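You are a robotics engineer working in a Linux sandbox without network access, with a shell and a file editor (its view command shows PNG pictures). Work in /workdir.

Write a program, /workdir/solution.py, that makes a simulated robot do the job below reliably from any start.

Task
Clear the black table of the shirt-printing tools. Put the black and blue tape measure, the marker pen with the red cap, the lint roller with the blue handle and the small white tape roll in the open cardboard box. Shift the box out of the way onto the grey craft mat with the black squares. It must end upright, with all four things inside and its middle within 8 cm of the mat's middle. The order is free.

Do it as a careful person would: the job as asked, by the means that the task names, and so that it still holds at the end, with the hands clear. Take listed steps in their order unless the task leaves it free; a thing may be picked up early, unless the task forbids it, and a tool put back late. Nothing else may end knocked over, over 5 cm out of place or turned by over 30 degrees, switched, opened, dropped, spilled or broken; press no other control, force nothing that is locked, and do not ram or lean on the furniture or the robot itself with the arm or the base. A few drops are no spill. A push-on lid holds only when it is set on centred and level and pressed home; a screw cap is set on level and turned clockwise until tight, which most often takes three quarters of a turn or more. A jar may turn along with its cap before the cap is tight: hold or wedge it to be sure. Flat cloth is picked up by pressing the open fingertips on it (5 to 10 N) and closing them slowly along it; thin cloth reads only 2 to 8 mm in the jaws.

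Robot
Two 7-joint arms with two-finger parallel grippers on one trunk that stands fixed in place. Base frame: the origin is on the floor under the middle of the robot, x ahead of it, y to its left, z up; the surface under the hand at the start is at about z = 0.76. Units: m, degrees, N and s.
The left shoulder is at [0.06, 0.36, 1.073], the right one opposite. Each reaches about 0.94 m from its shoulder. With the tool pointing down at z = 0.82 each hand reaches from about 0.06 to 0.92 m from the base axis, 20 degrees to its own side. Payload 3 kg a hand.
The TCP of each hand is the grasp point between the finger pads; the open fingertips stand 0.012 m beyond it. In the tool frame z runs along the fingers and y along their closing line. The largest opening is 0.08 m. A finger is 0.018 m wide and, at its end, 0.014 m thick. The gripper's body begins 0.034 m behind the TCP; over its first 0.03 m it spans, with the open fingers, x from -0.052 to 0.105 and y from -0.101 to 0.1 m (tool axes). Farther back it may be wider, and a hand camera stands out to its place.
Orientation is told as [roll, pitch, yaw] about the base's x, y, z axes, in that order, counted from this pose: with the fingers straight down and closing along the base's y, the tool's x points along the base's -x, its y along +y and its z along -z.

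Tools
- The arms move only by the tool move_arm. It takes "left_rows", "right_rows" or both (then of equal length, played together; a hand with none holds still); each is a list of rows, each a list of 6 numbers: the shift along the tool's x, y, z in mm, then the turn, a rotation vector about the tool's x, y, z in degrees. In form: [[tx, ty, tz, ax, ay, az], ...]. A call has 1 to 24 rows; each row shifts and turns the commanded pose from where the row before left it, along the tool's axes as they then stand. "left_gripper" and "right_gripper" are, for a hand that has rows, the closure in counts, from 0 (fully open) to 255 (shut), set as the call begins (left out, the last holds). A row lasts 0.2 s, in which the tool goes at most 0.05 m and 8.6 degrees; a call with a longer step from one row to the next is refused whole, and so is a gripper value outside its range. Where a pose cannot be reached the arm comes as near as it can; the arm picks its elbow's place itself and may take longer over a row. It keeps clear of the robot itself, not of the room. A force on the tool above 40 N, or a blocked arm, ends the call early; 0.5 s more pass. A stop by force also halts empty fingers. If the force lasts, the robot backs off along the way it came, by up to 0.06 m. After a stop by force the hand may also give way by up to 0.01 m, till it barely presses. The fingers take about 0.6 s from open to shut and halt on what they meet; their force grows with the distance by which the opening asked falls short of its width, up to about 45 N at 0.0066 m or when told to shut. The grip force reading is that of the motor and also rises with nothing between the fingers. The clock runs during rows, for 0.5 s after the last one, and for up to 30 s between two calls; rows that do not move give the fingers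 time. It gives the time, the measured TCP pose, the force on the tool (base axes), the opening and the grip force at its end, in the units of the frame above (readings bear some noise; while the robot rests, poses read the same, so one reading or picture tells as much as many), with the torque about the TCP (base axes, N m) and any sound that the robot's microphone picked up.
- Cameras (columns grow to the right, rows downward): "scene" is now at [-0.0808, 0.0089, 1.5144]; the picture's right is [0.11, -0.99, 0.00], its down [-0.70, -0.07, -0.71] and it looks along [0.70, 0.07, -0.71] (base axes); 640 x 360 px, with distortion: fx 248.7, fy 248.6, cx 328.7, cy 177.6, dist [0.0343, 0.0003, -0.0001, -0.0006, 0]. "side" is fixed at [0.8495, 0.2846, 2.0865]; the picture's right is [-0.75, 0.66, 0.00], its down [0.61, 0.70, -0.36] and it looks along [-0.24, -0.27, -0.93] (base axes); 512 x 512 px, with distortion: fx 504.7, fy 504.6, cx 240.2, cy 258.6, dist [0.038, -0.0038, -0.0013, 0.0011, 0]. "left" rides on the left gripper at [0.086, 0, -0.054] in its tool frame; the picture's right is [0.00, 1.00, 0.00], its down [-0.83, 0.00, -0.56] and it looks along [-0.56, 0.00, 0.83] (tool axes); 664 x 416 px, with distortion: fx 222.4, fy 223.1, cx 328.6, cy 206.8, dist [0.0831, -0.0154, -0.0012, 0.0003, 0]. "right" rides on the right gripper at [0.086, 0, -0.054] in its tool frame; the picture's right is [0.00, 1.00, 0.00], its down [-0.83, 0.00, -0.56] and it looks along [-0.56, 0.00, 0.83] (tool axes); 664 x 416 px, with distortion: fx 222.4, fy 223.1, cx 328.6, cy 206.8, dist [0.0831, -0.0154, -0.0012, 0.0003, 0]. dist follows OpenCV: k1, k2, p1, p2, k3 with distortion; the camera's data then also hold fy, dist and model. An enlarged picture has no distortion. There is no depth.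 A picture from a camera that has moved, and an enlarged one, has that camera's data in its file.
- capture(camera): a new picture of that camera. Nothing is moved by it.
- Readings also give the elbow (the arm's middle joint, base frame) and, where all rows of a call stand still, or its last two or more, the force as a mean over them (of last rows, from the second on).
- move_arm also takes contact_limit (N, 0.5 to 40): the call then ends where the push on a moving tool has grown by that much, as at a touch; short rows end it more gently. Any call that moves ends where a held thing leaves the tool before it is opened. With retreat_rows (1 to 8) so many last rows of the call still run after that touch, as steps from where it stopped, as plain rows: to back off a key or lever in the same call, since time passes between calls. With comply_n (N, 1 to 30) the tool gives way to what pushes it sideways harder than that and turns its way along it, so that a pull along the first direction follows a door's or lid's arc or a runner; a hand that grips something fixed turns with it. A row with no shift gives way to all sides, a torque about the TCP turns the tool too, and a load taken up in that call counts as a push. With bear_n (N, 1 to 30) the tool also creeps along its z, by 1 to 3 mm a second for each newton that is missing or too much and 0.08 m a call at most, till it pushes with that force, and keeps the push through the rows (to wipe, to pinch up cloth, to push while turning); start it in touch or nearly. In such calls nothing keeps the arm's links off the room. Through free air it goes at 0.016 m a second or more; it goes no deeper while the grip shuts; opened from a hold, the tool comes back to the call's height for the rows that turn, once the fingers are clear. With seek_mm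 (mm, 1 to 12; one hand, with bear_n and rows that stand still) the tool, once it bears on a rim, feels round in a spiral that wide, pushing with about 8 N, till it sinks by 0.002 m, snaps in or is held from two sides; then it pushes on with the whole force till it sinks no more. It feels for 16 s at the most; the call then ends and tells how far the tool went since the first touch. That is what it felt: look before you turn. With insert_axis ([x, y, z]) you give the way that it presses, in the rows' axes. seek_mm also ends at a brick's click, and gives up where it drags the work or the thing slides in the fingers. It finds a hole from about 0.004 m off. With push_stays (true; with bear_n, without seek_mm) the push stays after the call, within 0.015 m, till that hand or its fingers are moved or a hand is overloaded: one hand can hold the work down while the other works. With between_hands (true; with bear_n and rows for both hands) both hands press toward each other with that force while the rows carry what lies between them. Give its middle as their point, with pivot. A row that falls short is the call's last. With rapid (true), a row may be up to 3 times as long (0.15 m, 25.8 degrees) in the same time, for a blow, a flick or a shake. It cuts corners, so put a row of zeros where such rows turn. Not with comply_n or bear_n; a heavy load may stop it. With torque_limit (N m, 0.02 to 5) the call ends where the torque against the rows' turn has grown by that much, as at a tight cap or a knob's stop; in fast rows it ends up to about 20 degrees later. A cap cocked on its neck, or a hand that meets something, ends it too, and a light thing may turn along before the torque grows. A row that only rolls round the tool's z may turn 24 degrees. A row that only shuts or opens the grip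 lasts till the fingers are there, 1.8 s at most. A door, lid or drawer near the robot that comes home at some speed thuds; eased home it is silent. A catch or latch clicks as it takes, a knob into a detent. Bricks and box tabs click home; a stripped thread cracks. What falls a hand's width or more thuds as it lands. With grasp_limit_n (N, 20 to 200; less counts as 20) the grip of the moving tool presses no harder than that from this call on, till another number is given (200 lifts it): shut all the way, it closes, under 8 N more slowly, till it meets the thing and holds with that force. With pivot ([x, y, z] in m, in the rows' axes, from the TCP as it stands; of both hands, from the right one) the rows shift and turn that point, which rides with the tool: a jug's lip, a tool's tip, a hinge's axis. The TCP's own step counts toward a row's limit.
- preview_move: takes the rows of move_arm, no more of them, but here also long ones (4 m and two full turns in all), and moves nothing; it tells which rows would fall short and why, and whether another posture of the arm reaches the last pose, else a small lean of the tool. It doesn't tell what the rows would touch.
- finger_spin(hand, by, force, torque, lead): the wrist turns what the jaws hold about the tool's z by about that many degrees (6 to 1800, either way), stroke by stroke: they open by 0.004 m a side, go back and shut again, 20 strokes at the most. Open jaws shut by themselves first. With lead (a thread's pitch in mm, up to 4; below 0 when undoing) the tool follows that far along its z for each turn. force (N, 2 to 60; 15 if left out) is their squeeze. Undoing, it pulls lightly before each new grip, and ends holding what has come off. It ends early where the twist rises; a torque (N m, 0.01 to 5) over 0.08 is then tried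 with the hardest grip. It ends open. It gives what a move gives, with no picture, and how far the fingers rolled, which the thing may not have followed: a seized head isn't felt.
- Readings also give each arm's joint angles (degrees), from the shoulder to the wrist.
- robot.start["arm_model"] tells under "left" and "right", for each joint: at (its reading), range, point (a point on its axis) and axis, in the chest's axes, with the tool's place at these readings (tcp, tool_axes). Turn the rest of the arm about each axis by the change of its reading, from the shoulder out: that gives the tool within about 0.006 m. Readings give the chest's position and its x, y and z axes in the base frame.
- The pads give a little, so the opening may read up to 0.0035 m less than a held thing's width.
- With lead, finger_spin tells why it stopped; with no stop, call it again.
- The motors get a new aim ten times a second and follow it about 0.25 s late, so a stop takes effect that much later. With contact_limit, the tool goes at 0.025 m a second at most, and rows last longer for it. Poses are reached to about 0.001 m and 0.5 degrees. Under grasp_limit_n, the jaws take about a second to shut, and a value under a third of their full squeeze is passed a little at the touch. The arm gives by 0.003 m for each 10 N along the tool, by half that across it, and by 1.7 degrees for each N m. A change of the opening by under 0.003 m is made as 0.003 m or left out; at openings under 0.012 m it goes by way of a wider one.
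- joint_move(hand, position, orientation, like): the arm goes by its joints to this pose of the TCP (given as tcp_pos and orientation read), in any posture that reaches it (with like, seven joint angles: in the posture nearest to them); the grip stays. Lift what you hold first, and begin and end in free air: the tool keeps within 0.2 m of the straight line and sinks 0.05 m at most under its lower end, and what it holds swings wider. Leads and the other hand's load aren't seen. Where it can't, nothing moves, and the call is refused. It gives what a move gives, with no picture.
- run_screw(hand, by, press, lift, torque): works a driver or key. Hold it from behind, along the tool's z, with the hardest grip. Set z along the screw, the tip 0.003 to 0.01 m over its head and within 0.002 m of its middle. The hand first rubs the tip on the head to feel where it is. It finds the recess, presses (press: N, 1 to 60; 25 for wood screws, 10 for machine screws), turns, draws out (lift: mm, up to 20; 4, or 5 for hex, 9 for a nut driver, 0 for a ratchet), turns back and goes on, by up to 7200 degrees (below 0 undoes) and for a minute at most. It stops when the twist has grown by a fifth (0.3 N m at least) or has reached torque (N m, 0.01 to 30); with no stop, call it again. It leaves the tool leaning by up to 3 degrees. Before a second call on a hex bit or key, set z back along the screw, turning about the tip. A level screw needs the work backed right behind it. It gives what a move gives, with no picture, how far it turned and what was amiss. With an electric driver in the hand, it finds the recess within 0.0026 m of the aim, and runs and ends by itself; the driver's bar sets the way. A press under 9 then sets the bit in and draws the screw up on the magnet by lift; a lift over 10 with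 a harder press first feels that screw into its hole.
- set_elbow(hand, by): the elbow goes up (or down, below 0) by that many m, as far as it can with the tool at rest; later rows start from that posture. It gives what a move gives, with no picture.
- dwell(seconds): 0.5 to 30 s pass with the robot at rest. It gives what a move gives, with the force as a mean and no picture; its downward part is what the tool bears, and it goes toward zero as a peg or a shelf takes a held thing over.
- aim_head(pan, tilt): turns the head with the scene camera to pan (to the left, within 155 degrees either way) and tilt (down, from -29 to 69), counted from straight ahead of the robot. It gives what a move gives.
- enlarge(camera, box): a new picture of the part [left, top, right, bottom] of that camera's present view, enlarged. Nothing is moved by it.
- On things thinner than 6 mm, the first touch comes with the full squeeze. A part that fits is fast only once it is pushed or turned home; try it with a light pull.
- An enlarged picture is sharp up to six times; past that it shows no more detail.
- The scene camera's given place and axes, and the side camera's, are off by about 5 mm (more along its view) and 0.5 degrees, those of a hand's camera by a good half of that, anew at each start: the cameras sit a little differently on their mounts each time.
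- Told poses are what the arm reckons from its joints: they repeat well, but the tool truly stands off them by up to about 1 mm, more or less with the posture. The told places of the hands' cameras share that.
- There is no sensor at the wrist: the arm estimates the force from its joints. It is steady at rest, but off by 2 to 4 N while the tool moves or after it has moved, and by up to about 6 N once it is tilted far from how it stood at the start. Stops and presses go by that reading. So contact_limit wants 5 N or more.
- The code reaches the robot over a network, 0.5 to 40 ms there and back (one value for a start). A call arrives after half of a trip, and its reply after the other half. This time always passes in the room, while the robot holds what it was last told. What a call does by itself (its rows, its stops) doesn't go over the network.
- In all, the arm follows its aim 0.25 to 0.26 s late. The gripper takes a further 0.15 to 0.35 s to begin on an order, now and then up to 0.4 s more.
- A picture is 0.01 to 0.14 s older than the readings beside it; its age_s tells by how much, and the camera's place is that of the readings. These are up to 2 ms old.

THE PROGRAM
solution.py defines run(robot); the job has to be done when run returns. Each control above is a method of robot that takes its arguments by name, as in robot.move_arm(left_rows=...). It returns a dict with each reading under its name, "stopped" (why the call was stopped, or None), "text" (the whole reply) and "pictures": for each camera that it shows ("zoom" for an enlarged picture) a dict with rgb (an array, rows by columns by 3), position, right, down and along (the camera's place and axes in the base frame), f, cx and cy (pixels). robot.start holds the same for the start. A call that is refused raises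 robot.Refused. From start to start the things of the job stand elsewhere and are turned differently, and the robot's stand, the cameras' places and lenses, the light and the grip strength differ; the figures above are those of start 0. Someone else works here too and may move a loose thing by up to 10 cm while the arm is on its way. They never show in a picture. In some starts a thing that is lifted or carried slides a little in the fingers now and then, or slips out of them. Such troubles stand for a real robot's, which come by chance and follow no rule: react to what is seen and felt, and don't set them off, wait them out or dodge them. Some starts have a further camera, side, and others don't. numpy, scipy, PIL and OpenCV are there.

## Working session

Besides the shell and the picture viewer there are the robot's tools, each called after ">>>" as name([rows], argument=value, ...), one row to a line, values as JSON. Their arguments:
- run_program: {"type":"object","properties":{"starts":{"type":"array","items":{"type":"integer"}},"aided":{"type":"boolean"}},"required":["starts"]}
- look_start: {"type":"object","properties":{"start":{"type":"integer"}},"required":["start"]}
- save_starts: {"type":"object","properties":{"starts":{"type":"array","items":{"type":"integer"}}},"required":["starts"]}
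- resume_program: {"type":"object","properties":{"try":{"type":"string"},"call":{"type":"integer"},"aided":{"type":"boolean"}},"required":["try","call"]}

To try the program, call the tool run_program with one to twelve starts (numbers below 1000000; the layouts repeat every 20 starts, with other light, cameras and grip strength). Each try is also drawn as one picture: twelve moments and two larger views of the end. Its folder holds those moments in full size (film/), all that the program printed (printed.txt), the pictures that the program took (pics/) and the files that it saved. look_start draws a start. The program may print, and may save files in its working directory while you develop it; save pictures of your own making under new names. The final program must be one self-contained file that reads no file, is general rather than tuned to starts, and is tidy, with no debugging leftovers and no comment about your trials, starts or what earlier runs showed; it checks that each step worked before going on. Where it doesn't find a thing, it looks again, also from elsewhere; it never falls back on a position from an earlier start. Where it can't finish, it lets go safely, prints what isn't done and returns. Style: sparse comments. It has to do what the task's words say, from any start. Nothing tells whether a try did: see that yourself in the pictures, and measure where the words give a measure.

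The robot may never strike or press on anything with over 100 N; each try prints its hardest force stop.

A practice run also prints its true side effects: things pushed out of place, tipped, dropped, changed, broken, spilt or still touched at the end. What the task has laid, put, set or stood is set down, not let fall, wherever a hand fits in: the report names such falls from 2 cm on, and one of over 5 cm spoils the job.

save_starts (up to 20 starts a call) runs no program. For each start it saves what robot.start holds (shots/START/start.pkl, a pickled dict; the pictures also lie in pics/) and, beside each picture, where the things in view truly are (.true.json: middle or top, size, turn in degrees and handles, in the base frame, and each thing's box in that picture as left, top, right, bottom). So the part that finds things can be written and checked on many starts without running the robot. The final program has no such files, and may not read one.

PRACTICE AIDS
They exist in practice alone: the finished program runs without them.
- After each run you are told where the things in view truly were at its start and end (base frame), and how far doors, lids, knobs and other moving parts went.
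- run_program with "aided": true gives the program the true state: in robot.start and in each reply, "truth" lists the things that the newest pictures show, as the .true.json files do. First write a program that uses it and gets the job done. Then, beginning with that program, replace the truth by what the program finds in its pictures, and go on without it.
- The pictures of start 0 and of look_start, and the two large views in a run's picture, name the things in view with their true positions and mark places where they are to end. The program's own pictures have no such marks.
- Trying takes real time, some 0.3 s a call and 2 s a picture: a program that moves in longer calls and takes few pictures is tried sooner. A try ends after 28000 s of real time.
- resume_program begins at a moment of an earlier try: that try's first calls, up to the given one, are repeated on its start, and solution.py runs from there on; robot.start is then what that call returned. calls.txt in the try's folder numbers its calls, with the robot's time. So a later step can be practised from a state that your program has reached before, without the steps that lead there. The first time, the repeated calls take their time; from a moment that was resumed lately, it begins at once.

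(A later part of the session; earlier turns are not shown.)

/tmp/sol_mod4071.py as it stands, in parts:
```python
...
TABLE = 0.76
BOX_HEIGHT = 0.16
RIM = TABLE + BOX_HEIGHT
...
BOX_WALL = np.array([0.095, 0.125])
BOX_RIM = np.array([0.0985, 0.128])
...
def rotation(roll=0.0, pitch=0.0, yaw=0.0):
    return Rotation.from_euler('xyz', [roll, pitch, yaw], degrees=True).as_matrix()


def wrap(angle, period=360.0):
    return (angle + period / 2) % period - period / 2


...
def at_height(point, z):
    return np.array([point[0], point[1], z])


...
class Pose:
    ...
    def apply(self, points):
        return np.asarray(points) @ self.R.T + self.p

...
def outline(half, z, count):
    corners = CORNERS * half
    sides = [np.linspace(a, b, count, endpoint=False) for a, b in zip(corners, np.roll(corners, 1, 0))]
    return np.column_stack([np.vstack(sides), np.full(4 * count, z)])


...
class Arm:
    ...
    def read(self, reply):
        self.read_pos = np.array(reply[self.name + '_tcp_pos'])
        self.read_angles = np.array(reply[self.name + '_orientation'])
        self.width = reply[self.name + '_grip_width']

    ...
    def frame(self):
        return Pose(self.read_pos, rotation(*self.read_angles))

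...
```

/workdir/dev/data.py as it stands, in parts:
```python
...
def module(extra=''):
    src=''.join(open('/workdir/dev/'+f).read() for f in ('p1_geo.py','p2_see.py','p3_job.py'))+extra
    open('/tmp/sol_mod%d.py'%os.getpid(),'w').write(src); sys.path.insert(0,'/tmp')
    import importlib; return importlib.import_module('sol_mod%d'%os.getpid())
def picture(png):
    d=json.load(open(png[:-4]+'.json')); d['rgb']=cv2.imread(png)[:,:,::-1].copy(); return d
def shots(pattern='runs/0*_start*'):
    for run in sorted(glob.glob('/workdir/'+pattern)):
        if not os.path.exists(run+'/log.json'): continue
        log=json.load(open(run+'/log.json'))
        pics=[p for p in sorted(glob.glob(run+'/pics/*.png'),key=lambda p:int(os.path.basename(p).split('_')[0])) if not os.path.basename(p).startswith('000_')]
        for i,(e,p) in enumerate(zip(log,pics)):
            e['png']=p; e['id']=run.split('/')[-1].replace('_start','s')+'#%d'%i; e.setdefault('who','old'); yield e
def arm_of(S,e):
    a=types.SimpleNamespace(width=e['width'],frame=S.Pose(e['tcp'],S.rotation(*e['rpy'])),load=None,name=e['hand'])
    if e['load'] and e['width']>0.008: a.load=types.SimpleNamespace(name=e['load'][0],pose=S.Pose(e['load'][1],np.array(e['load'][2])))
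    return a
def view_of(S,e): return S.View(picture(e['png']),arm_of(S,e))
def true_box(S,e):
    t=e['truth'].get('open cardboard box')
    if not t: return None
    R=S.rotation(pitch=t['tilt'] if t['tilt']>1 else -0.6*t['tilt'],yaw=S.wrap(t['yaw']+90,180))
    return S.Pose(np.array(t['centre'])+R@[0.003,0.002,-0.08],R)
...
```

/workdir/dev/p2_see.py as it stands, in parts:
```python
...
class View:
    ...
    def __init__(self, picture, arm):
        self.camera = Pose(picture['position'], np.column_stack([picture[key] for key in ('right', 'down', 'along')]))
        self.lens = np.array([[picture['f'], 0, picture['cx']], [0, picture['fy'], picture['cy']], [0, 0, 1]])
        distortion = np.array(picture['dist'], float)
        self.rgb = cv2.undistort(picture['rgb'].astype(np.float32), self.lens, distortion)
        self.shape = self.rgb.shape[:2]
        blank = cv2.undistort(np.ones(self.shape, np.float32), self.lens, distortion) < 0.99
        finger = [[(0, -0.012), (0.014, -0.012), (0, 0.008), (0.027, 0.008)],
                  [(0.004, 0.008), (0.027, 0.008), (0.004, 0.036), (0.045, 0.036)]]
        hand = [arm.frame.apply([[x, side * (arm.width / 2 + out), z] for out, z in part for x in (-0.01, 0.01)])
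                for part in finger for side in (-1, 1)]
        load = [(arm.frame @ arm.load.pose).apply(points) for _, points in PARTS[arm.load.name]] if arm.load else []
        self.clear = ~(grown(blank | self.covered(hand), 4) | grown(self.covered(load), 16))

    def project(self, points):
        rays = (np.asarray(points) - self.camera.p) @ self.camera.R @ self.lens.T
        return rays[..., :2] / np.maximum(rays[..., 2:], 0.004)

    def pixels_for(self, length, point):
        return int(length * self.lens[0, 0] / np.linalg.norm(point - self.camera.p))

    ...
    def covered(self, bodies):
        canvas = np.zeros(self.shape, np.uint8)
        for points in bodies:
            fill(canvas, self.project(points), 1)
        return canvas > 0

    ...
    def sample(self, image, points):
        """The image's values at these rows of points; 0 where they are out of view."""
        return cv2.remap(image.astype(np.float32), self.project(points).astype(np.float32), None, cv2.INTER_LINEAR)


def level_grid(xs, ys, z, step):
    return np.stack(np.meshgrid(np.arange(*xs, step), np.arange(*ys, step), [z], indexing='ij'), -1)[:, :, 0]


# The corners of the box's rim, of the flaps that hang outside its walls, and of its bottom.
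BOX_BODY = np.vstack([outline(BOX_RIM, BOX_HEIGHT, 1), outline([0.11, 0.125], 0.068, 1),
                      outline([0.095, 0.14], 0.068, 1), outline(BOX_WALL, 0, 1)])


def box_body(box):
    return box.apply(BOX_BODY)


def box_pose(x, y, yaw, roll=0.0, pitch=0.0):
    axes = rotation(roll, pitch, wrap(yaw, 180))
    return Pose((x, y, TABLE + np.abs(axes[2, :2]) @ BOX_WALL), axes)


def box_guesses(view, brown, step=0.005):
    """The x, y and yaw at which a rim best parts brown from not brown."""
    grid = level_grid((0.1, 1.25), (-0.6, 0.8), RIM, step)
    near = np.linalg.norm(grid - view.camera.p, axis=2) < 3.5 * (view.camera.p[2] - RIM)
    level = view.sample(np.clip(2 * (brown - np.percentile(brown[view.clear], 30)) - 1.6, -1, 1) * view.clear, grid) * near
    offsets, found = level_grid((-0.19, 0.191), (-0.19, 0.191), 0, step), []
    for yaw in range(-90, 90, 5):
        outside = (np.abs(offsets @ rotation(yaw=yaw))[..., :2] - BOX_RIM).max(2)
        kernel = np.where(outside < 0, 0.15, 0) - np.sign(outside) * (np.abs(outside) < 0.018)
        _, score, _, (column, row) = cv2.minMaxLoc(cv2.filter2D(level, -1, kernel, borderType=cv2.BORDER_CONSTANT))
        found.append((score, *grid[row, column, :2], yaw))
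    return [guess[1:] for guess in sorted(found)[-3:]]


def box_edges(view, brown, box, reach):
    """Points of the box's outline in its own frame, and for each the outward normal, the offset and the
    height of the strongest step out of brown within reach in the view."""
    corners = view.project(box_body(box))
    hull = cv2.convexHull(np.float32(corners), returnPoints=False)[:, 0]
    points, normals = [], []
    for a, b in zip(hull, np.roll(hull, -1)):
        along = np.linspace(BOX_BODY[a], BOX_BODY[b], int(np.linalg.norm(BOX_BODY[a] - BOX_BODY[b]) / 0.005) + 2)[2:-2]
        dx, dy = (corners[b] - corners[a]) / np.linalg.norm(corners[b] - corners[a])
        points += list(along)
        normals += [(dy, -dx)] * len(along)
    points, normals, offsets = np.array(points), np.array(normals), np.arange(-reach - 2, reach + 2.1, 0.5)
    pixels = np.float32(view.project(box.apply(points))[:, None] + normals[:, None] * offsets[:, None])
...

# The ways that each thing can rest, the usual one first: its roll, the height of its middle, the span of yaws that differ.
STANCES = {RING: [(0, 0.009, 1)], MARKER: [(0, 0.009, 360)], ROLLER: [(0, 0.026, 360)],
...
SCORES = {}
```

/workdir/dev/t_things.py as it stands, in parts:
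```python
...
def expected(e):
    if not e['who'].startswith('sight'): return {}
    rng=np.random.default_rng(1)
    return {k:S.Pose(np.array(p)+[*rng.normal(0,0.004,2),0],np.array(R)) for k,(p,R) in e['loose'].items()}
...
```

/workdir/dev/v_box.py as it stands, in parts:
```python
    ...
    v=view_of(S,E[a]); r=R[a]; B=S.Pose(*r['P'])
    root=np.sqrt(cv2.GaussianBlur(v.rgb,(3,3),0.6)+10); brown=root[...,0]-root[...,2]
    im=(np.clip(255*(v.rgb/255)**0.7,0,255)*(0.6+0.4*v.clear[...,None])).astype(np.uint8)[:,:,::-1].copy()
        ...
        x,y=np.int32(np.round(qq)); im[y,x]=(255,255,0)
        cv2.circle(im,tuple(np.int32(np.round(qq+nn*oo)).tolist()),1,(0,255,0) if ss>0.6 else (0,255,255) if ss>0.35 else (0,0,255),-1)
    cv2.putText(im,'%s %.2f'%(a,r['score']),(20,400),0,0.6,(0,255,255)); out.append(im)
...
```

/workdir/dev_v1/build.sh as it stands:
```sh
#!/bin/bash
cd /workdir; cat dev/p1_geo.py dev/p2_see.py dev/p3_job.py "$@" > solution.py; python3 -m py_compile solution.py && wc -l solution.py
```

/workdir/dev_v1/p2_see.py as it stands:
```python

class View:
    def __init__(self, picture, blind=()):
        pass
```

```bash
cd /workdir && cat > dev/r_box.py <<'E'
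import sys; sys.path.insert(0,'/workdir/dev')
from data import *
import pickle
S=module(); R={r['id']:r for r in pickle.load(open('/tmp/box.pkl','rb'))}; last=None
for e in shots():
    r=R.get(e['id'])
    if not r or not r['T'] or not r['who'].startswith(('stow','look_over<find_box')) or e['id'].startswith('010s2'): continue
    if e['truth']['open cardboard box']['tilt']!=1 or r['who'].endswith('None'): continue
    T=true_box(S,e); B=S.Pose(*r['P']); d=(B.apply([0,0,.16])-T.apply([0,0,.16]))[:2]*1000
    run=e['id'].split('#')[0]
    if run!=last: print('\n'+run,end=' '); last=run
    print('| %s%4d %+.1f %+.1f %.2f'%(e['hand'][0],e['rpy'][2],*d,r['score']),end=' ')
E
python3 dev/r_box.py; echo; cat runs/011_start8/pics/004_left.json; cat runs/011_start6/pics/004_left.json
```

```text
010s10 | l 179 +0.1 -2.5 0.98 | l -30 +0.2 +0.4 0.75 | l   0 +0.0 +0.0 1.00 | l -47 -0.5 +0.6 0.92 | r-180 -0.1 -4.1 1.00 | l 179 +0.1 -1.7 0.98 
010s16 | l 179 -0.3 +1.3 0.89 | l -30 -1.1 +0.8 0.81 | l  -1 +1.6 -0.4 0.73 | l -47 -1.4 +1.5 0.73 | r 178 +5.2 +3.1 0.99 | l 179 -0.4 +0.9 0.92 
010s5 | l 179 +3.4 +1.0 0.99 | l -30 -3.1 +1.3 0.99 | l   0 -3.3 -0.8 0.99 | l -46 -2.7 +0.9 1.00 | l-179 +4.2 +0.7 1.00 | l 180 +3.4 +0.8 1.00 
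011s1 | l 180 +2.7 +2.9 0.93 | l -29 -2.0 -0.7 0.82 | l   0 +0.2 -3.6 1.00 | l -47 -2.0 -0.5 0.91 | r 179 -0.1 -1.6 0.99 | r 178 -0.0 -2.0 0.99 | l-179 +2.9 +3.3 0.95 
011s11 | l 179 -1.3 -2.5 0.69 | l -30 -2.1 +4.4 0.60 | l  -1 +1.2 +1.8 0.34 | l -48 +0.5 +4.3 0.67 | r  28 -0.8 -5.2 0.50 | l 179 -1.2 -2.0 0.71 
011s22 | l 179 +2.0 +0.8 0.91 | l -29 +7.3 +0.7 0.63 | l   0 +0.3 +0.8 0.91 | l -46 +2.2 -1.6 0.66 | r-179 -1.0 +1.4 0.93 | l 179 +1.8 -0.2 0.96 
011s6 | l 179 +5.3 -2.7 0.96 | l -30 -5.9 +1.5 0.99 | l  -1 -6.1 -1.2 0.97 | l -47 -3.8 +3.2 1.00 | r 179 +1.7 +1.0 1.00 | l 179 +5.7 -2.7 1.00 
011s8 | l 179 +0.2 +0.7 0.94 | l -29 -1.8 -0.5 0.76 | l  -1 +1.7 -3.1 0.70 | l -47 -0.8 +0.7 0.81 | r 178 +2.3 +0.9 1.00 | l 179 +0.6 +0.4 0.91 
011s9 | l 179 +0.2 +3.3 1.00 | l -30 -0.8 -1.5 0.91 | l  -1 +1.4 -2.1 1.00 | l -48 -0.4 -0.7 0.74 | r 178 +0.9 +0.8 1.00 | l 179 -0.1 +3.8 0.98 
{"position": [0.5335, 0.1393, 1.2045], "right": [0.0028, 1.0, 0.0031], "down": [0.8267, -0.004, 0.5627], "along": [0.5627, 0.0011, -0.8267], "f": 222.4, "cx": 328.6, "cy": 206.8, "fy": 223.1, "dist": [0.0831, -0.0154, -0.0012, 0.0003, 0], "model": "radial", "age_s": 0.035}cat: runs/011_start6/pics/004_left.json: No such file or directory
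```

```bash
cd /workdir && python3 - <<'E'
s=open('dev/p2_see.py').read()
i=s.index("# The corners of the box's rim"); j=s.index("# The ways that each thing can rest")
s=s[:i]+'''# The corners of the box's rim, of the flaps that hang outside its walls, and of its bottom.
BOX_BODY = np.vstack([outline(BOX_RIM, BOX_HEIGHT, 1), outline([0.114, 0.125], 0.068, 1),
                      outline([0.095, 0.144], 0.068, 1), outline(BOX_WALL, 0, 1)])


def box_body(box):
    return box.apply(BOX_BODY)


def box_pose(x, y, yaw, rise=0.0, roll=0.0, pitch=0.0):
    axes = rotation(roll, pitch, yaw)
    return Pose((x, y, TABLE + rise + np.abs(axes[2, :2]) @ BOX_WALL), axes)


def box_guesses(view, brown, step=0.005):
    """The x, y and yaw at which a rim best parts brown from not brown."""
    grid = level_grid((0.1, 1.25), (-0.6, 0.8), RIM, step)
    near = np.linalg.norm(grid - view.camera.p, axis=2) < 3.5 * (view.camera.p[2] - RIM)
    level = view.sample(np.clip(2 * brown - 1.6, -1, 1) * view.clear, grid) * near
    offsets, found = level_grid((-0.19, 0.191), (-0.19, 0.191), 0, step), []
    for yaw in range(-90, 90, 5):
        outside = (np.abs(offsets @ rotation(yaw=yaw))[..., :2] - BOX_RIM).max(2)
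        kernel = 0.15 * (outside < 0) - np.sign(outside) * (np.abs(outside) < 0.018)
        _, score, _, (column, row) = cv2.minMaxLoc(cv2.filter2D(level, -1, kernel, borderType=cv2.BORDER_CONSTANT))
        found.append((score, *grid[row, column, :2], yaw))
    return [guess[1:] for guess in sorted(found)[-3:]]


def box_edges(view, card, box, reach):
    """Points of the box's outline in its own frame; for each, its normal in the view, and the pixel and
    the height of the strongest step out of cardboard along that normal."""
    corners = view.project(box_body(box))
    hull = cv2.convexHull(np.float32(corners), returnPoints=False)[:, 0]
    points, normals = [], []
    for a, b in zip(hull, np.roll(hull, -1)):
        side = np.linspace(BOX_BODY[a], BOX_BODY[b], int(np.linalg.norm(BOX_BODY[a] - BOX_BODY[b]) / 0.005) + 2)[2:-2]
        dx, dy = (corners[b] - corners[a]) / np.linalg.norm(corners[b] - corners[a])
        points += list(side)
        normals += [(dy, -dx)] * len(side)
    points, normals, offsets = np.array(points), np.array(normals), np.arange(-reach - 2, reach + 2.1, 0.5)
    pixels = np.float32(view.project(box.apply(points))[:, None] + normals[:, None] * offsets[:, None])
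    profile, clear = (cv2.remap(np.float32(image), pixels, None, cv2.INTER_LINEAR) for image in (card, view.clear))
    steps = (profile[:, :-8] - profile[:, 8:]) * (clear[:, :-8] * clear[:, 8:] > 0.99)
    shown = clear[:, len(offsets) // 2] > 0.99
    return points[shown], normals[shown], pixels[shown, 4 + steps[shown].argmax(1)], steps[shown].max(1)


def fit_box(view, card, start):
    """How well both the length and the width of the box are borne out near the start, and box_pose's values there."""
    values = np.array(start, float)
    stiffness = np.array([0, 0, 0, 500, 0.4, 0.4])[:len(values)]
    for reach in (0.02, 0.012, 0.007, 0.005):
        box = box_pose(*values)
        points, normals, aims, steps = box_edges(view, card, box, view.pixels_for(reach, at_height(box.p, RIM)) + 2)
        sureness, strength = np.where(points[:, 2] > BOX_HEIGHT - 0.001, 1, 0.35), np.clip(steps - 0.2, 0, 1)

        def misfit(trial):
            return sureness * ((view.project(box_pose(*trial).apply(points)) - aims) * normals).sum(1)

        values = least_squares(lambda trial: np.r_[strength * misfit(trial), stiffness * trial], values,
                               loss='soft_l1', x_scale='jac', max_nfev=15).x
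    borne = (steps > 0.4) & (np.abs(misfit(values)) < 2.5)
    on_ends = np.argmax(np.abs(points[:, :2]) - BOX_RIM, 1) == 1
    least = min(borne[on_ends].sum(), borne[~on_ends].sum())
    return borne.sum() / max(len(borne), 1) * min(least / 12, 1) * (abs(values[3]) < 0.02), values


def see_box(view, expected=None):
    """The box's pose, or None. It may lean on something that lies under it."""
    red, green, blue = np.moveaxis(np.sqrt(cv2.GaussianBlur(view.rgb, (3, 3), 0.6) + 10), 2, 0)
    brown = np.minimum(red - blue - np.percentile((red - blue)[view.clear], 25), 1.6)
    card = brown + 0.15 * green
    starts = box_guesses(view, brown) + ([(*expected.p[:2], expected.yaw)] if expected else [])
    score, values = max((fit_box(view, card, (*start, 0, 0, 0)) for start in starts), key=lambda fit: fit[0])
    SCORES['tilted'] = score, values
    if np.hypot(*values[4:]) < 2:
        values = fit_box(view, card, values[:4])[1]
    SCORES['box'] = score, box_pose(*values[:2], wrap(values[2], 180), 0, *values[4:]); SCORES['card'] = card, box_pose(*values)
    return box_pose(*values[:2], wrap(values[2], 180), 0, *values[4:]) if score > 0.7 else None


'''+s[j:]
open('dev/p2_see.py','w').write(s)
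s=open('dev/v_box.py').read()
s=s.replace("root=np.sqrt(cv2.GaussianBlur(v.rgb,(3,3),0.6)+10); brown=root[...,0]-root[...,2]","S.see_box(v,B); brown,B=S.SCORES['card']").replace("qq+nn*oo","oo")
open('dev/v_box.py','w').write(s)
E
time python3 dev/t_box.py 'runs/011_start*' 'runs/010_start*' 2>&1 | sed 's/np.float64//g'; python3 dev/r_box.py
```

```text
time [0.22 0.28]
find_mat 20 ok 19
   score [0.87 0.88 0.97] d [3.32 6.15 8.44] mean [-2.44 -1.22] yaw [0.4  1.23] tilt [0.6  2.56 4.  ]
   false []
   missed [('010s10#0', (0.62), 65)]
look_over<find_box 43 ok 43
   score [0.71 0.87 0.98] d [2.4  4.85 7.62] mean [1.43 0.13] yaw [0.23 0.96] tilt [0.6  0.6  2.91]
   false []
   missed []
look_over<survey 20 ok 10
   score [0.87 0.89 0.98] d [4.18 6.41 7.37] mean [-2.31 -2.61] yaw [0.25 0.86] tilt [0.7  2.57 3.63]
   false []
   missed [('011s1#3', (0.05), 590), ('011s11#3', (0.02), 121), ('011s22#2', (0.48), 71), ('011s6#3', (0.04), 158), ('011s8#3', (0.36), 71), ('011s9#3', (0.0), 113), ('010s10#3', (0.23), 168), ('010s16#3', (0.03), 112)]
take_box<bring_box 22 ok 22
   score [0.88 0.9  1.  ] d [ 8.3  10.75 12.02] mean [-3.94  6.74] yaw [0.25 0.66] tilt [0.37 0.6  0.6 ]
   false []
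   missed []
sight_grasp<pick 115 ok 1
   score [0.94 0.94 0.94] d [5.16 5.16 5.16] mean [-4.06 -3.18] yaw [0.02 0.02] tilt [0.6 0.6 0.6]
   false [('011s22#21', (0.74), 830), ('011s9#20', (0.98), 31), ('010s2#38', (0.76), 844)]
stow<load_next white tape roll 32 ok 25
   score [0.83 0.95 0.98] d [2.22 4.6  7.01] mean [-0.26 -0.25] yaw [0.32 2.61] tilt [0.6  0.6  1.52]
   false []
   missed [('010s2#51', (0.33), 622), ('010s2#52', (0.3), 558), ('010s2#53', (0.07), 558), ('010s2#54', (0.31), 568), ('010s2#55', (0.31), 557), ('010s2#56', (0.3), 568), ('010s2#57', (0.32), 565)]
stow<load_next None 48 ok 45
   score [0.83 0.87 0.93] d [3.13 6.57 9.48] mean [-1.83  0.26] yaw [0.3  1.99] tilt [0.6  0.6  2.01]
   false []
   missed [('011s11#21', (0.7), 5), ('011s6#21', (0.05), 499), ('010s2#58', (0.08), 599)]
stow<load_next marker pen 10 ok 10
   score [0.82 0.84 0.86] d [2.47 3.45 3.9 ] mean [-1.35 -0.58] yaw [0.24 0.67] tilt [0.6  1.41 8.69]
   false []
   missed []
stow<load_next lint roller 10 ok 10
   score [0.8  0.9  0.96] d [2.69 4.27 5.9 ] mean [-2.27  0.61] yaw [0.08 1.14] tilt [0.6 0.6 0.6]
   false []
   missed []
stow<load_next tape measure 11 ok 10
   score [0.92 0.94 0.99] d [2.61 5.   5.89] mean [ 1.08 -0.14] yaw [0.27 0.67] tilt [0.6 0.6 0.6]
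   false []
   missed [('011s11#20', (0.69), 4)]

010s10 | l 179 +0.9 -2.4 1.00 | l -30 -0.9 +0.2 0.98 | l   0 -1.7 +0.2 0.85 | l -47 -0.7 +0.6 0.92 | r-180 +1.4 -4.5 0.99 | l 179 +1.0 -1.6 1.00 
010s16 | l 179 +1.2 +1.7 1.00 | l -30 -1.2 +0.7 1.00 | l  -1 -0.4 -0.6 0.85 | l -47 -1.7 +1.0 1.00 | r 178 +5.9 +3.0 1.00 | l 179 +1.2 +1.1 1.00 
010s5 | l 179 +3.8 +0.9 1.00 | l -30 -3.2 +1.6 0.99 | l   0 -2.4 -0.7 0.86 | l -46 -3.0 +1.5 0.98 | l-179 +4.3 +0.6 1.00 | l 180 +3.5 +0.8 1.00 
011s1 | l 180 +2.7 +3.0 1.00 | l -29 -2.0 -1.1 1.00 | l   0 -0.6 -3.6 0.92 | l -47 -2.5 -0.8 0.96 | r 179 +1.0 -1.5 0.97 | r 178 +1.2 -2.2 0.99 | l-179 +3.0 +3.3 1.00 
011s11 | l 179 +0.4 -2.0 0.99 | l -30 -2.0 +3.8 0.94 | l  -1 -1.5 +1.8 0.87 | l -48 -0.4 +3.5 0.93 | r  28 -0.6 -7.0 0.69 | l 179 +0.9 -2.4 0.92 
011s22 | l 179 +0.9 +1.2 0.98 | l -29 +1.4 +2.2 1.00 | l   0 +2.3 +1.1 0.93 | l -46 +0.2 -0.2 0.97 | r-179 -1.8 +1.2 0.92 | l 179 +1.0 +0.1 0.92 
011s6 | l 179 +6.2 -2.7 1.00 | l -30 -5.9 +1.9 0.96 | l  -1 -1.1 +11.6 0.82 | l -47 -3.9 +3.5 0.99 | r 179 +2.3 +0.8 1.00 | l 179 +6.3 -2.9 1.00 
011s8 | l 179 +1.9 +0.5 1.00 | l -29 -2.0 -0.9 0.98 | l  -1 -0.9 -3.0 0.94 | l -47 -1.4 +0.0 1.00 | r 178 +5.0 +2.6 1.00 | l 179 +2.0 +0.5 1.00 
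011s9 | l 179 +0.6 +3.3 1.00 | l -30 -1.0 -1.5 0.97 | l  -1 +0.5 -1.9 0.93 | l -48 -1.6 -1.2 0.91 | r 178 +0.4 +0.4 1.00 | l 179 +0.5 +3.8 1.00 
real	0m40.501s
user	1m17.290s
sys	0m1.594s
```

```bash
cd /workdir && python3 dev/v_box.py 011s11#20 011s11#21 011s6#21 011s22#21 010s10#0 $(python3 - <<'E'
import pickle
R=pickle.load(open('/tmp/box.pkl','rb'))
print(' '.join([r['id'] for r in sorted([r for r in R if r['who'].startswith('look_over<find')],key=lambda r:r['score'])[:3]]),[r['id'] for r in R if r['id'].startswith('011s6') and 'marker' in r['who']][0])
E
)
```

```text
(no output)
```

View /workdir/pics/m.png

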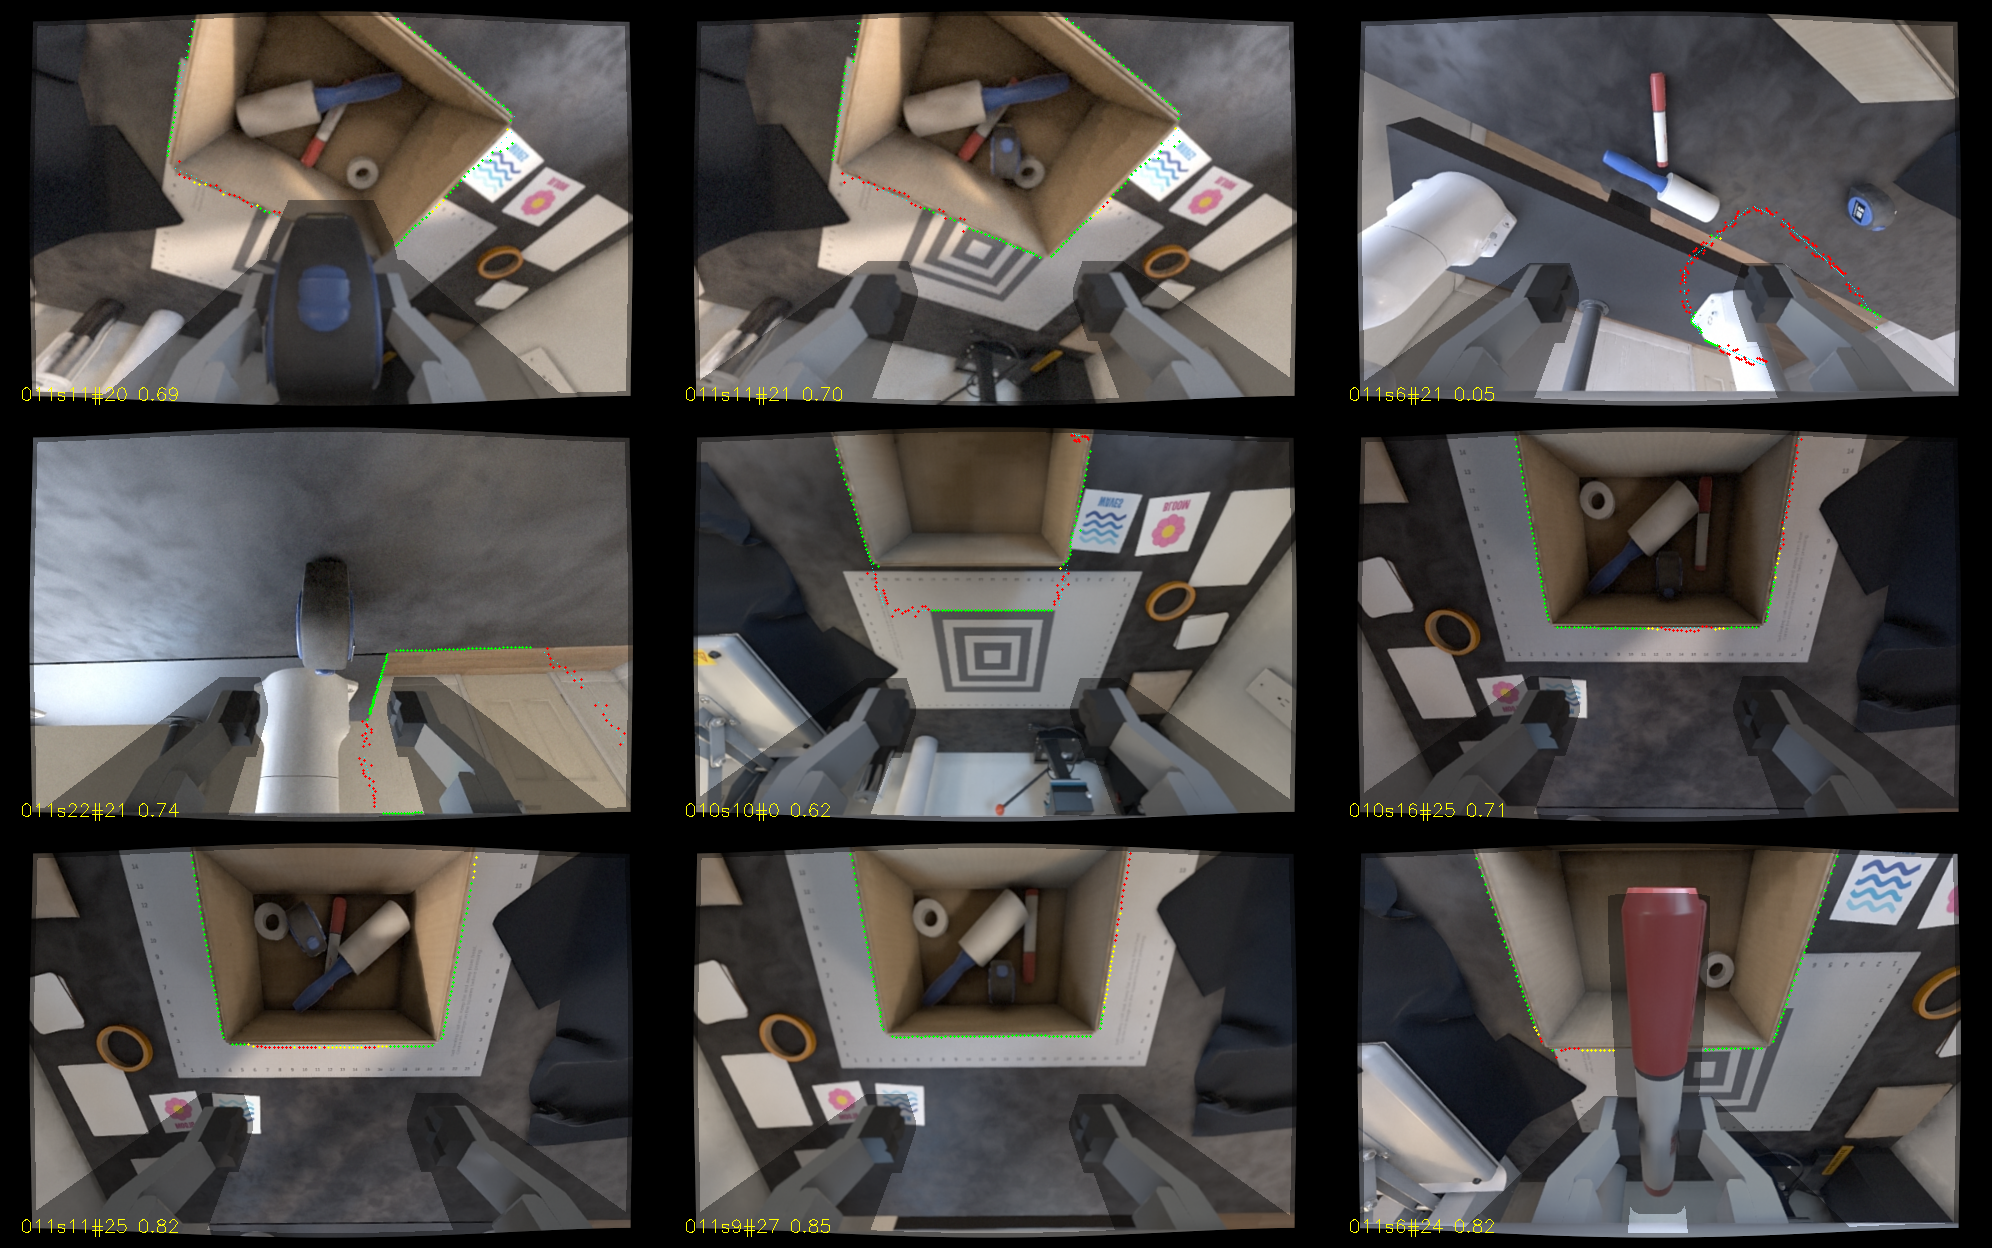

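```bash
cd /workdir && python3 - <<'E'
s=open('dev/p2_see.py').read()
def rep(a,b):
    global s
    assert s.count(a)==1,(a,s.count(a)); s=s.replace(a,b)
rep("""    profile, clear = (cv2.remap(np.float32(image), pixels, None, cv2.INTER_LINEAR) for image in (card, view.clear))
    steps = (profile[:, :-8] - profile[:, 8:]) * (clear[:, :-8] * clear[:, 8:] > 0.99)
""","""    brown, light, clear = np.moveaxis(cv2.remap(card, pixels, None, cv2.INTER_LINEAR), 2, 0)
    steps = (brown[:, :-8] - brown[:, 8:]) * (clear[:, :-8] * clear[:, 8:] > 0.99)
    steps += np.clip(0.15 * (light[:, :-8] - light[:, 8:]), 0, np.maximum(2 * steps, 0))
""")
rep("card = brown + 0.15 * green","card = np.float32(np.dstack([brown, green, view.clear]))")
i=s.index("def fit_box"); j=s.index("    for reach in (0.02")
s=s[:i]+'''def fit_box(view, card, start, lean=()):
    """How well the box's outline is borne out near the start, and box_pose's values there."""
    values = np.array(start, float)
    stiffness = np.array([0, 0, 0, 500, 0.4, 0.4])[:len(values)]
'''+s[j:]
rep("box = box_pose(*values)\n        points","box = box_pose(*values, *lean)\n        points")
rep("box_pose(*trial)","box_pose(*trial, *lean)")
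rep("(abs(values[3]) < 0.02), values","(abs(values[3]) < 0.02 and values[0] > 0.25), [*values, *lean]")
rep("(steps > 0.4)","(steps > 0.3)")
i=s.index("    starts = box_guesses"); j=s.index("# The ways that each thing can rest")
s=s[:i]+'''    starts = box_guesses(view, brown)
    if expected:
        lean = Rotation.from_matrix(expected.R).as_euler('xyz', degrees=True)[:2]
        fits = [fit_box(view, card, (*start, 0), lean) for start in starts + [(*expected.p[:2], expected.yaw)]]
    else:
        fits = [fit_box(view, card, (*start, 0, 0, 0)) for start in starts]
    score, values = max(fits, key=lambda fit: fit[0])
    if not expected and np.hypot(*values[4:]) < 2:
        values = fit_box(view, card, values[:4], (0, 0))[1]
    SCORES['tilted'] = score, values; SCORES['box'] = score, box_pose(*values[:2], wrap(values[2], 180), 0, *values[4:]); SCORES['card'] = card, box_pose(*values)
    return box_pose(*values[:2], wrap(values[2], 180), 0, *values[4:]) if score > 0.65 else None


def see_mat(view, box, step=0.003):
    """The middle of the mat, or None."""
    return None


'''+s[j:]
open('dev/p2_see.py','w').write(s)
E
time python3 dev/t_box.py 'runs/011_start*' 'runs/010_start*' 2>&1 | sed 's/np.float64//g'; python3 dev/r_box.py
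cat > dev/t_matavg.py <<'E'
import sys; sys.path.insert(0,'/workdir/dev')
from data import *
S=module(); out=[]
for e in shots('runs/01*'):
    if e['id'].endswith('#0') and len(out)<3 or (e['who'].startswith('find_mat') and 3<=len(out)<6 and not e['id'].endswith('#0')):
        v=view_of(S,e); c=e['truth']['craft mat']['centre']
        g=S.level_grid((c[0]-.28,c[0]+.2801),(c[1]-.33,c[1]+.3301),0.762,0.001)
        im=np.dstack([v.sample(v.rgb[...,k]*v.clear,g) for k in (2,1,0)]).clip(0,255).astype(np.uint8); out.append(im)
        if len(out)==1: print(np.round(im[280,330:480:2,1]),np.round(im[280:130:-2,330,1]))
cv2.imwrite('/workdir/pics/m.png',np.vstack([np.hstack(out[:3]),np.hstack(out[3:])]))
E
python3 dev/t_matavg.py
```

```text
time [0.2  0.29]
find_mat 20 ok 19
   score [0.93 0.97 1.  ] d [3.1 6.1 8.4] mean [-2.33 -1.17] yaw [0.39 1.28] tilt [0.6  2.52 4.  ]
   false []
   missed [('010s10#0', (0.62), 65)]
look_over<find_box 43 ok 43
   score [0.96 0.97 1.  ] d [2.43 4.85 7.73] mean [1.45 0.15] yaw [0.24 0.95] tilt [0.6  0.6  1.55]
   false []
   missed []
look_over<survey 20 ok 10
   score [0.87 0.91 0.98] d [4.11 6.47 6.61] mean [-2.22 -2.63] yaw [0.27 0.79] tilt [0.9  2.36 2.4 ]
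   false []
   missed [('011s1#3', (0.22), 595), ('011s11#3', (0.02), 121), ('011s22#2', (0.49), 71), ('011s6#3', (0.03), 102), ('011s8#3', (0.47), 32), ('011s9#3', (0.2), 129), ('010s10#3', (0.22), 171), ('010s16#3', (0.14), 114)]
take_box<bring_box 22 ok 19
   score [0.9  0.93 1.  ] d [ 9.06 10.63 12.16] mean [-3.71  6.87] yaw [0.26 0.8 ] tilt [0.6 0.6 0.6]
   false [('011s11#4', (0.89), 29), ('011s9#4', (0.82), 27), ('010s16#4', (0.73), 33)]
   missed []
sight_grasp<pick 115 ok 2
   score [0.68 0.71 0.83] d [ 9.84 13.67 14.63] mean [-3.86  5.45] yaw [1.99 3.93] tilt [1.02 1.36 1.45]
   false [('011s9#20', (0.98), 33)]
stow<load_next white tape roll 32 ok 25
   score [0.91 0.95 0.99] d [2.3  4.57 7.  ] mean [-0.14 -0.39] yaw [0.28 1.47] tilt [0.6 0.6 0.6]
   false []
   missed [('010s2#51', (0.0), 637), ('010s2#52', (0.0), 645), ('010s2#53', (0.0), 631), ('010s2#54', (0.03), 492), ('010s2#55', (0.0), 644), ('010s2#56', (0.0), 503), ('010s2#57', (0.0), 627)]
stow<load_next None 48 ok 46
   score [0.85 0.94 0.99] d [3.14 6.44 9.29] mean [-1.86  0.11] yaw [0.31 2.84] tilt [0.6 0.6 0.6]
   false []
   missed [('011s6#21', (0.03), 443), ('010s2#58', (0.0), 661)]
stow<load_next marker pen 10 ok 10
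   score [0.96 0.97 0.99] d [2.75 4.34 7.87] mean [-2.14 -0.61] yaw [0.29 0.52] tilt [0.6 0.6 0.6]
   false []
   missed []
stow<load_next lint roller 10 ok 10
   score [0.92 0.97 0.99] d [2.68 4.24 5.93] mean [-2.33  0.56] yaw [0.21 1.16] tilt [0.6 0.6 0.6]
   false []
   missed []
stow<load_next tape measure 11 ok 11
   score [0.9  0.99 1.  ] d [2.9  5.   5.86] mean [ 0.92 -0.52] yaw [0.23 0.57] tilt [0.6 0.6 0.6]
   false []
   missed []

010s10 | l 179 +0.9 -2.4 1.00 | l -30 -1.0 +0.2 0.97 | l   0 -1.4 +0.2 1.00 | l -47 -1.2 +0.5 1.00 | r-180 +1.4 -4.4 1.00 | l 179 +1.0 -1.6 1.00 
010s16 | l 179 +1.2 +1.7 1.00 | l -30 -1.3 +0.7 0.99 | l  -1 -0.6 -0.6 0.97 | l -47 -1.7 +1.0 1.00 | r 178 +5.9 +3.0 1.00 | l 179 +1.2 +1.1 1.00 
010s5 | l 179 +3.8 +0.9 1.00 | l -30 -3.2 +1.5 0.99 | l   0 -3.0 -0.7 0.98 | l -46 -3.0 +1.4 0.99 | l-179 +4.4 +0.6 1.00 | l 180 +3.5 +0.8 1.00 
011s1 | l 180 +2.7 +3.0 1.00 | l -29 -2.4 -1.2 1.00 | l   0 -0.6 -3.6 1.00 | l -47 -2.6 -0.8 0.99 | r 179 +1.0 -1.5 0.99 | r 178 +1.1 -2.2 1.00 | l-179 +3.0 +3.3 1.00 
011s11 | l 179 +0.4 -2.0 1.00 | l -30 -2.0 +3.8 0.97 | l  -1 -1.8 +1.8 0.99 | l -48 -0.4 +3.5 0.98 | r  28 -0.3 -4.7 0.90 | l 179 +0.9 -2.4 1.00 
011s22 | l 179 +0.7 +1.1 0.99 | l -29 +1.4 +2.1 0.97 | l   0 +2.1 +0.9 1.00 | l -46 +0.2 -0.3 0.98 | r-179 -1.7 +1.3 1.00 | l 179 +0.8 -0.1 0.97 
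011s6 | l 179 +6.1 -2.7 1.00 | l -30 -5.9 +1.8 0.98 | l  -1 -6.9 -1.3 0.98 | l -47 -4.1 +3.3 0.99 | r 179 +2.4 +0.8 1.00 | l 179 +6.3 -2.8 1.00 
011s8 | l 179 +2.0 +0.5 1.00 | l -29 -2.0 -1.0 1.00 | l  -1 -0.8 -3.0 1.00 | l -47 -1.6 -0.0 1.00 | r 178 +5.2 +2.5 1.00 | l 179 +2.0 +0.5 1.00 
011s9 | l 179 +0.6 +3.3 1.00 | l -30 -1.2 -1.5 1.00 | l  -1 +0.5 -1.9 1.00 | l -48 -1.5 -1.2 1.00 | r 178 +0.4 +0.4 1.00 | l 179 +0.5 +3.8 1.00 [121 122 122 121 121 122 122 122 122 121 111  85  63  51  51  51  52  52
  52  52  52  52  53  68  89 115 122 123 123 123 122 123 123 122 112  87
  65  51  51  52  52  52  52  52  52  52  53  66  87 113 121 123 122 122
 122 122 123 122 114  96  76  57  52  51  51  51  51  51  51  51  54  67
  85 106 117] [121 121 121 121 121 121 122 120 118  97  76  60  51  50  51  51  51  51
  51  51  51  55  66  86 103 118 119 119 118 118 118 119 117 108  78  58
  47  48  49  49  49  48  47  47  47  48  63  81 103 109 112 111 110 110
 110 110 108  98  68  50  42  44  45  45  45  45  45  44  43  45  59  79
  99 103 102]
real	0m36.280s
user	1m10.325s
sys	0m0.634s
```

View /workdir/pics/m.png

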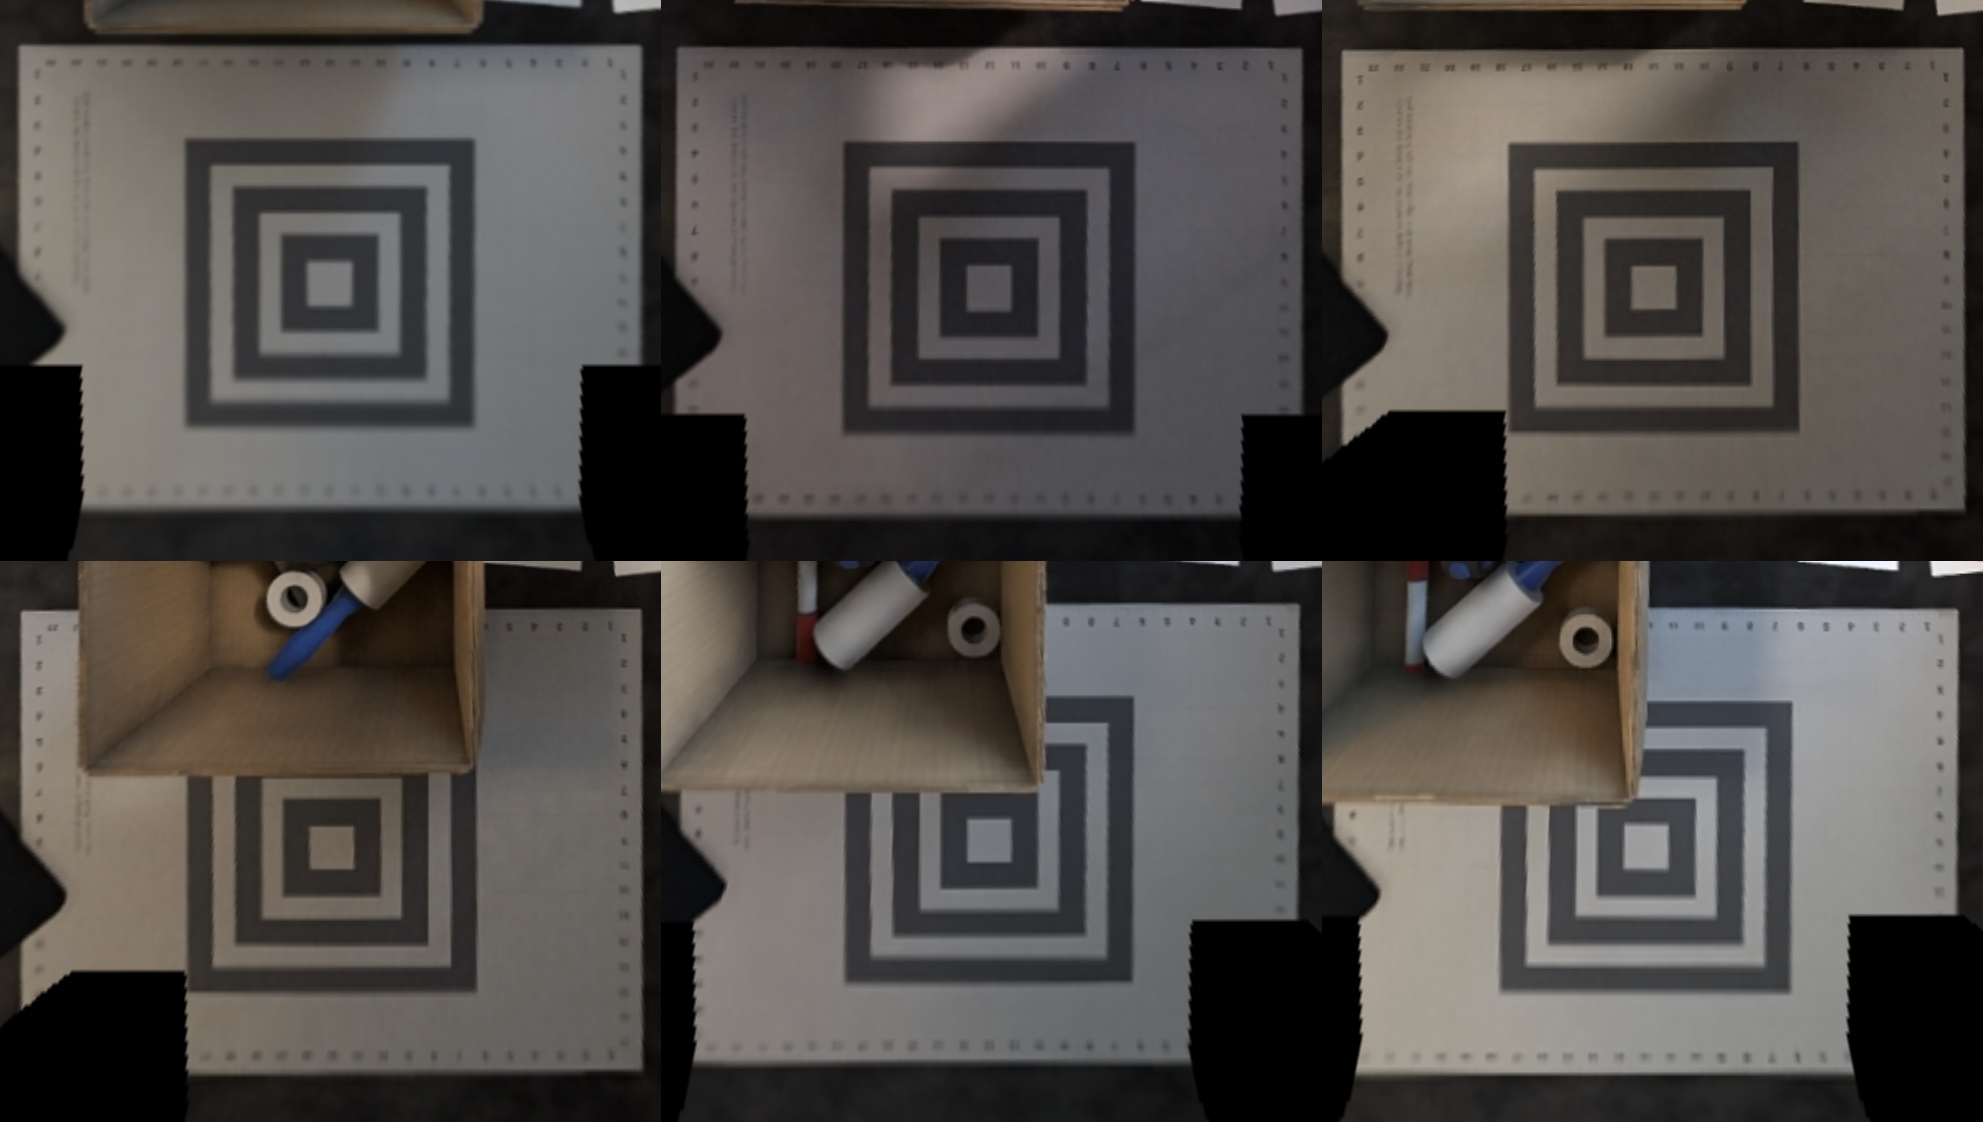

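```bash
cd /workdir && python3 - <<'E'
s=open('dev/p2_see.py').read()
def rep(a,b):
    global s
    assert s.count(a)==1,(a,s.count(a)); s=s.replace(a,b)
rep('''def see_mat(view, box, step=0.003):
    """The middle of the mat, or None."""
    return None
''','''def see_mat(view, box, step=0.004):
    """The middle of the mat's black squares, or None."""
    grid = level_grid((0.4, 1.3), (-0.5, 0.7), TABLE + 0.002, step)
    shown = np.float32(view.sample(view.clear & ~view.covered([box_body(box)] if box else []), grid) > 0.99)
    light = view.sample(np.log(view.rgb[..., 1] + 10) - 4.5, grid) * shown
    offsets, found = level_grid((-0.2, 0.201), (-0.2, 0.201), 0, step), []
    disc = np.linalg.norm(offsets, axis=2) < 0.2

    def total(image, kernel):
        return cv2.filter2D(image, -1, np.float32(kernel), borderType=cv2.BORDER_CONSTANT)

    area = np.maximum(total(shown, disc), 0.35 * disc.sum())
    mean = total(light, disc) / area
    variance = total(light ** 2, disc) / area - mean ** 2
    for yaw in range(-45, 45, 5):
        out = np.abs(offsets @ rotation(yaw=yaw)).max(2)
        black = (out < 0.145) & ((out - 0.023) % 0.048 < 0.025) & disc
        share = total(shown, black) / area
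        match = (share * mean - total(light, black) / area) / np.sqrt((variance + 0.01) * (share * (1 - share) + 0.01))
        _, score, _, (column, row) = cv2.minMaxLoc(match)
        found.append((score, *grid[row, column, :2]))
    score, x, y = max(found)
    SCORES['mat'] = score, x, y
    return np.array([x, y]) if score > 0.6 else None
''')
rep("""        self.camera = Pose(picture['position'], np.column_stack([picture[key] for key in ('right', 'down', 'along')]))
""","""        self.camera = Pose(picture['position'] + arm.frame.R @ arm.camera_shift,
                           np.column_stack([picture[key] for key in ('right', 'down', 'along')]))
""")
open('dev/p2_see.py','w').write(s)
s=open('dev/data.py').read()
rep("load=None,name","load=None,camera_shift=np.array(e.get('shift',[0,0,0.])),name")
open('dev/data.py','w').write(s)
E
cat > dev/t_mat.py <<'E'
import sys; sys.path.insert(0,'/workdir/dev')
from data import *
S=module(); good=[];bad=[]
for e in shots('runs/01*'):
    if e['id'].startswith('010s2#') and int(e['id'].split('#')[1])>5 or e['who'].startswith('sight'): continue
    v=view_of(S,e); first=e['id'].endswith('#0'); S.see_mat(v,None if first else true_box(S,e)); sc,x,y=S.SCORES['mat']
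    t=e['truth'].get('craft mat'); d=np.array([x,y])-t['centre'][:2] if t else np.array([9,9])
    if e['who'].startswith('find_mat'): print(e['id'],round(sc,2),(d*1000).round())
    elif np.linalg.norm(d)>0.015: bad.append((round(sc,2),e['id'],int(np.linalg.norm(d)*1000)))
print(sorted(bad)[-8:])
E
time python3 dev/t_mat.py
```

```text
010s10#0 0.89 [4. 0.]
010s10#24 0.88 [4. 0.]
010s16#0 0.84 [10.  0.]
010s16#22 0.87 [10.  0.]
010s2#0 0.83 [10.  4.]
010s5#0 0.9 [ 0. -2.]
010s5#22 0.9 [ 0. -2.]
011s1#0 0.88 [ 4. -6.]
011s1#29 0.88 [ 8. -6.]
011s11#0 0.73 [10.  0.]
011s11#22 0.74 [10.  0.]
011s22#0 0.77 [2. 4.]
011s22#24 0.83 [6. 0.]
011s6#0 0.9 [-4.  0.]
011s6#34 0.89 [-4.  0.]
011s8#0 0.86 [ 8. -2.]
011s8#22 0.87 [ 8. -2.]
011s9#0 0.87 [ 8. -2.]
011s9#24 0.87 [ 8. -2.]
[(0.78, '011s8#24', 676), (0.79, '011s11#24', 628), (0.8, '011s6#36', 633), (0.83, '011s1#4', 430), (0.85, '011s6#38', 544), (0.89, '010s5#24', 571), (0.89, '011s22#18', 456), (0.89, '011s22#19', 456)]
real	0m33.278s
user	0m33.728s
sys	0m0.800s
```

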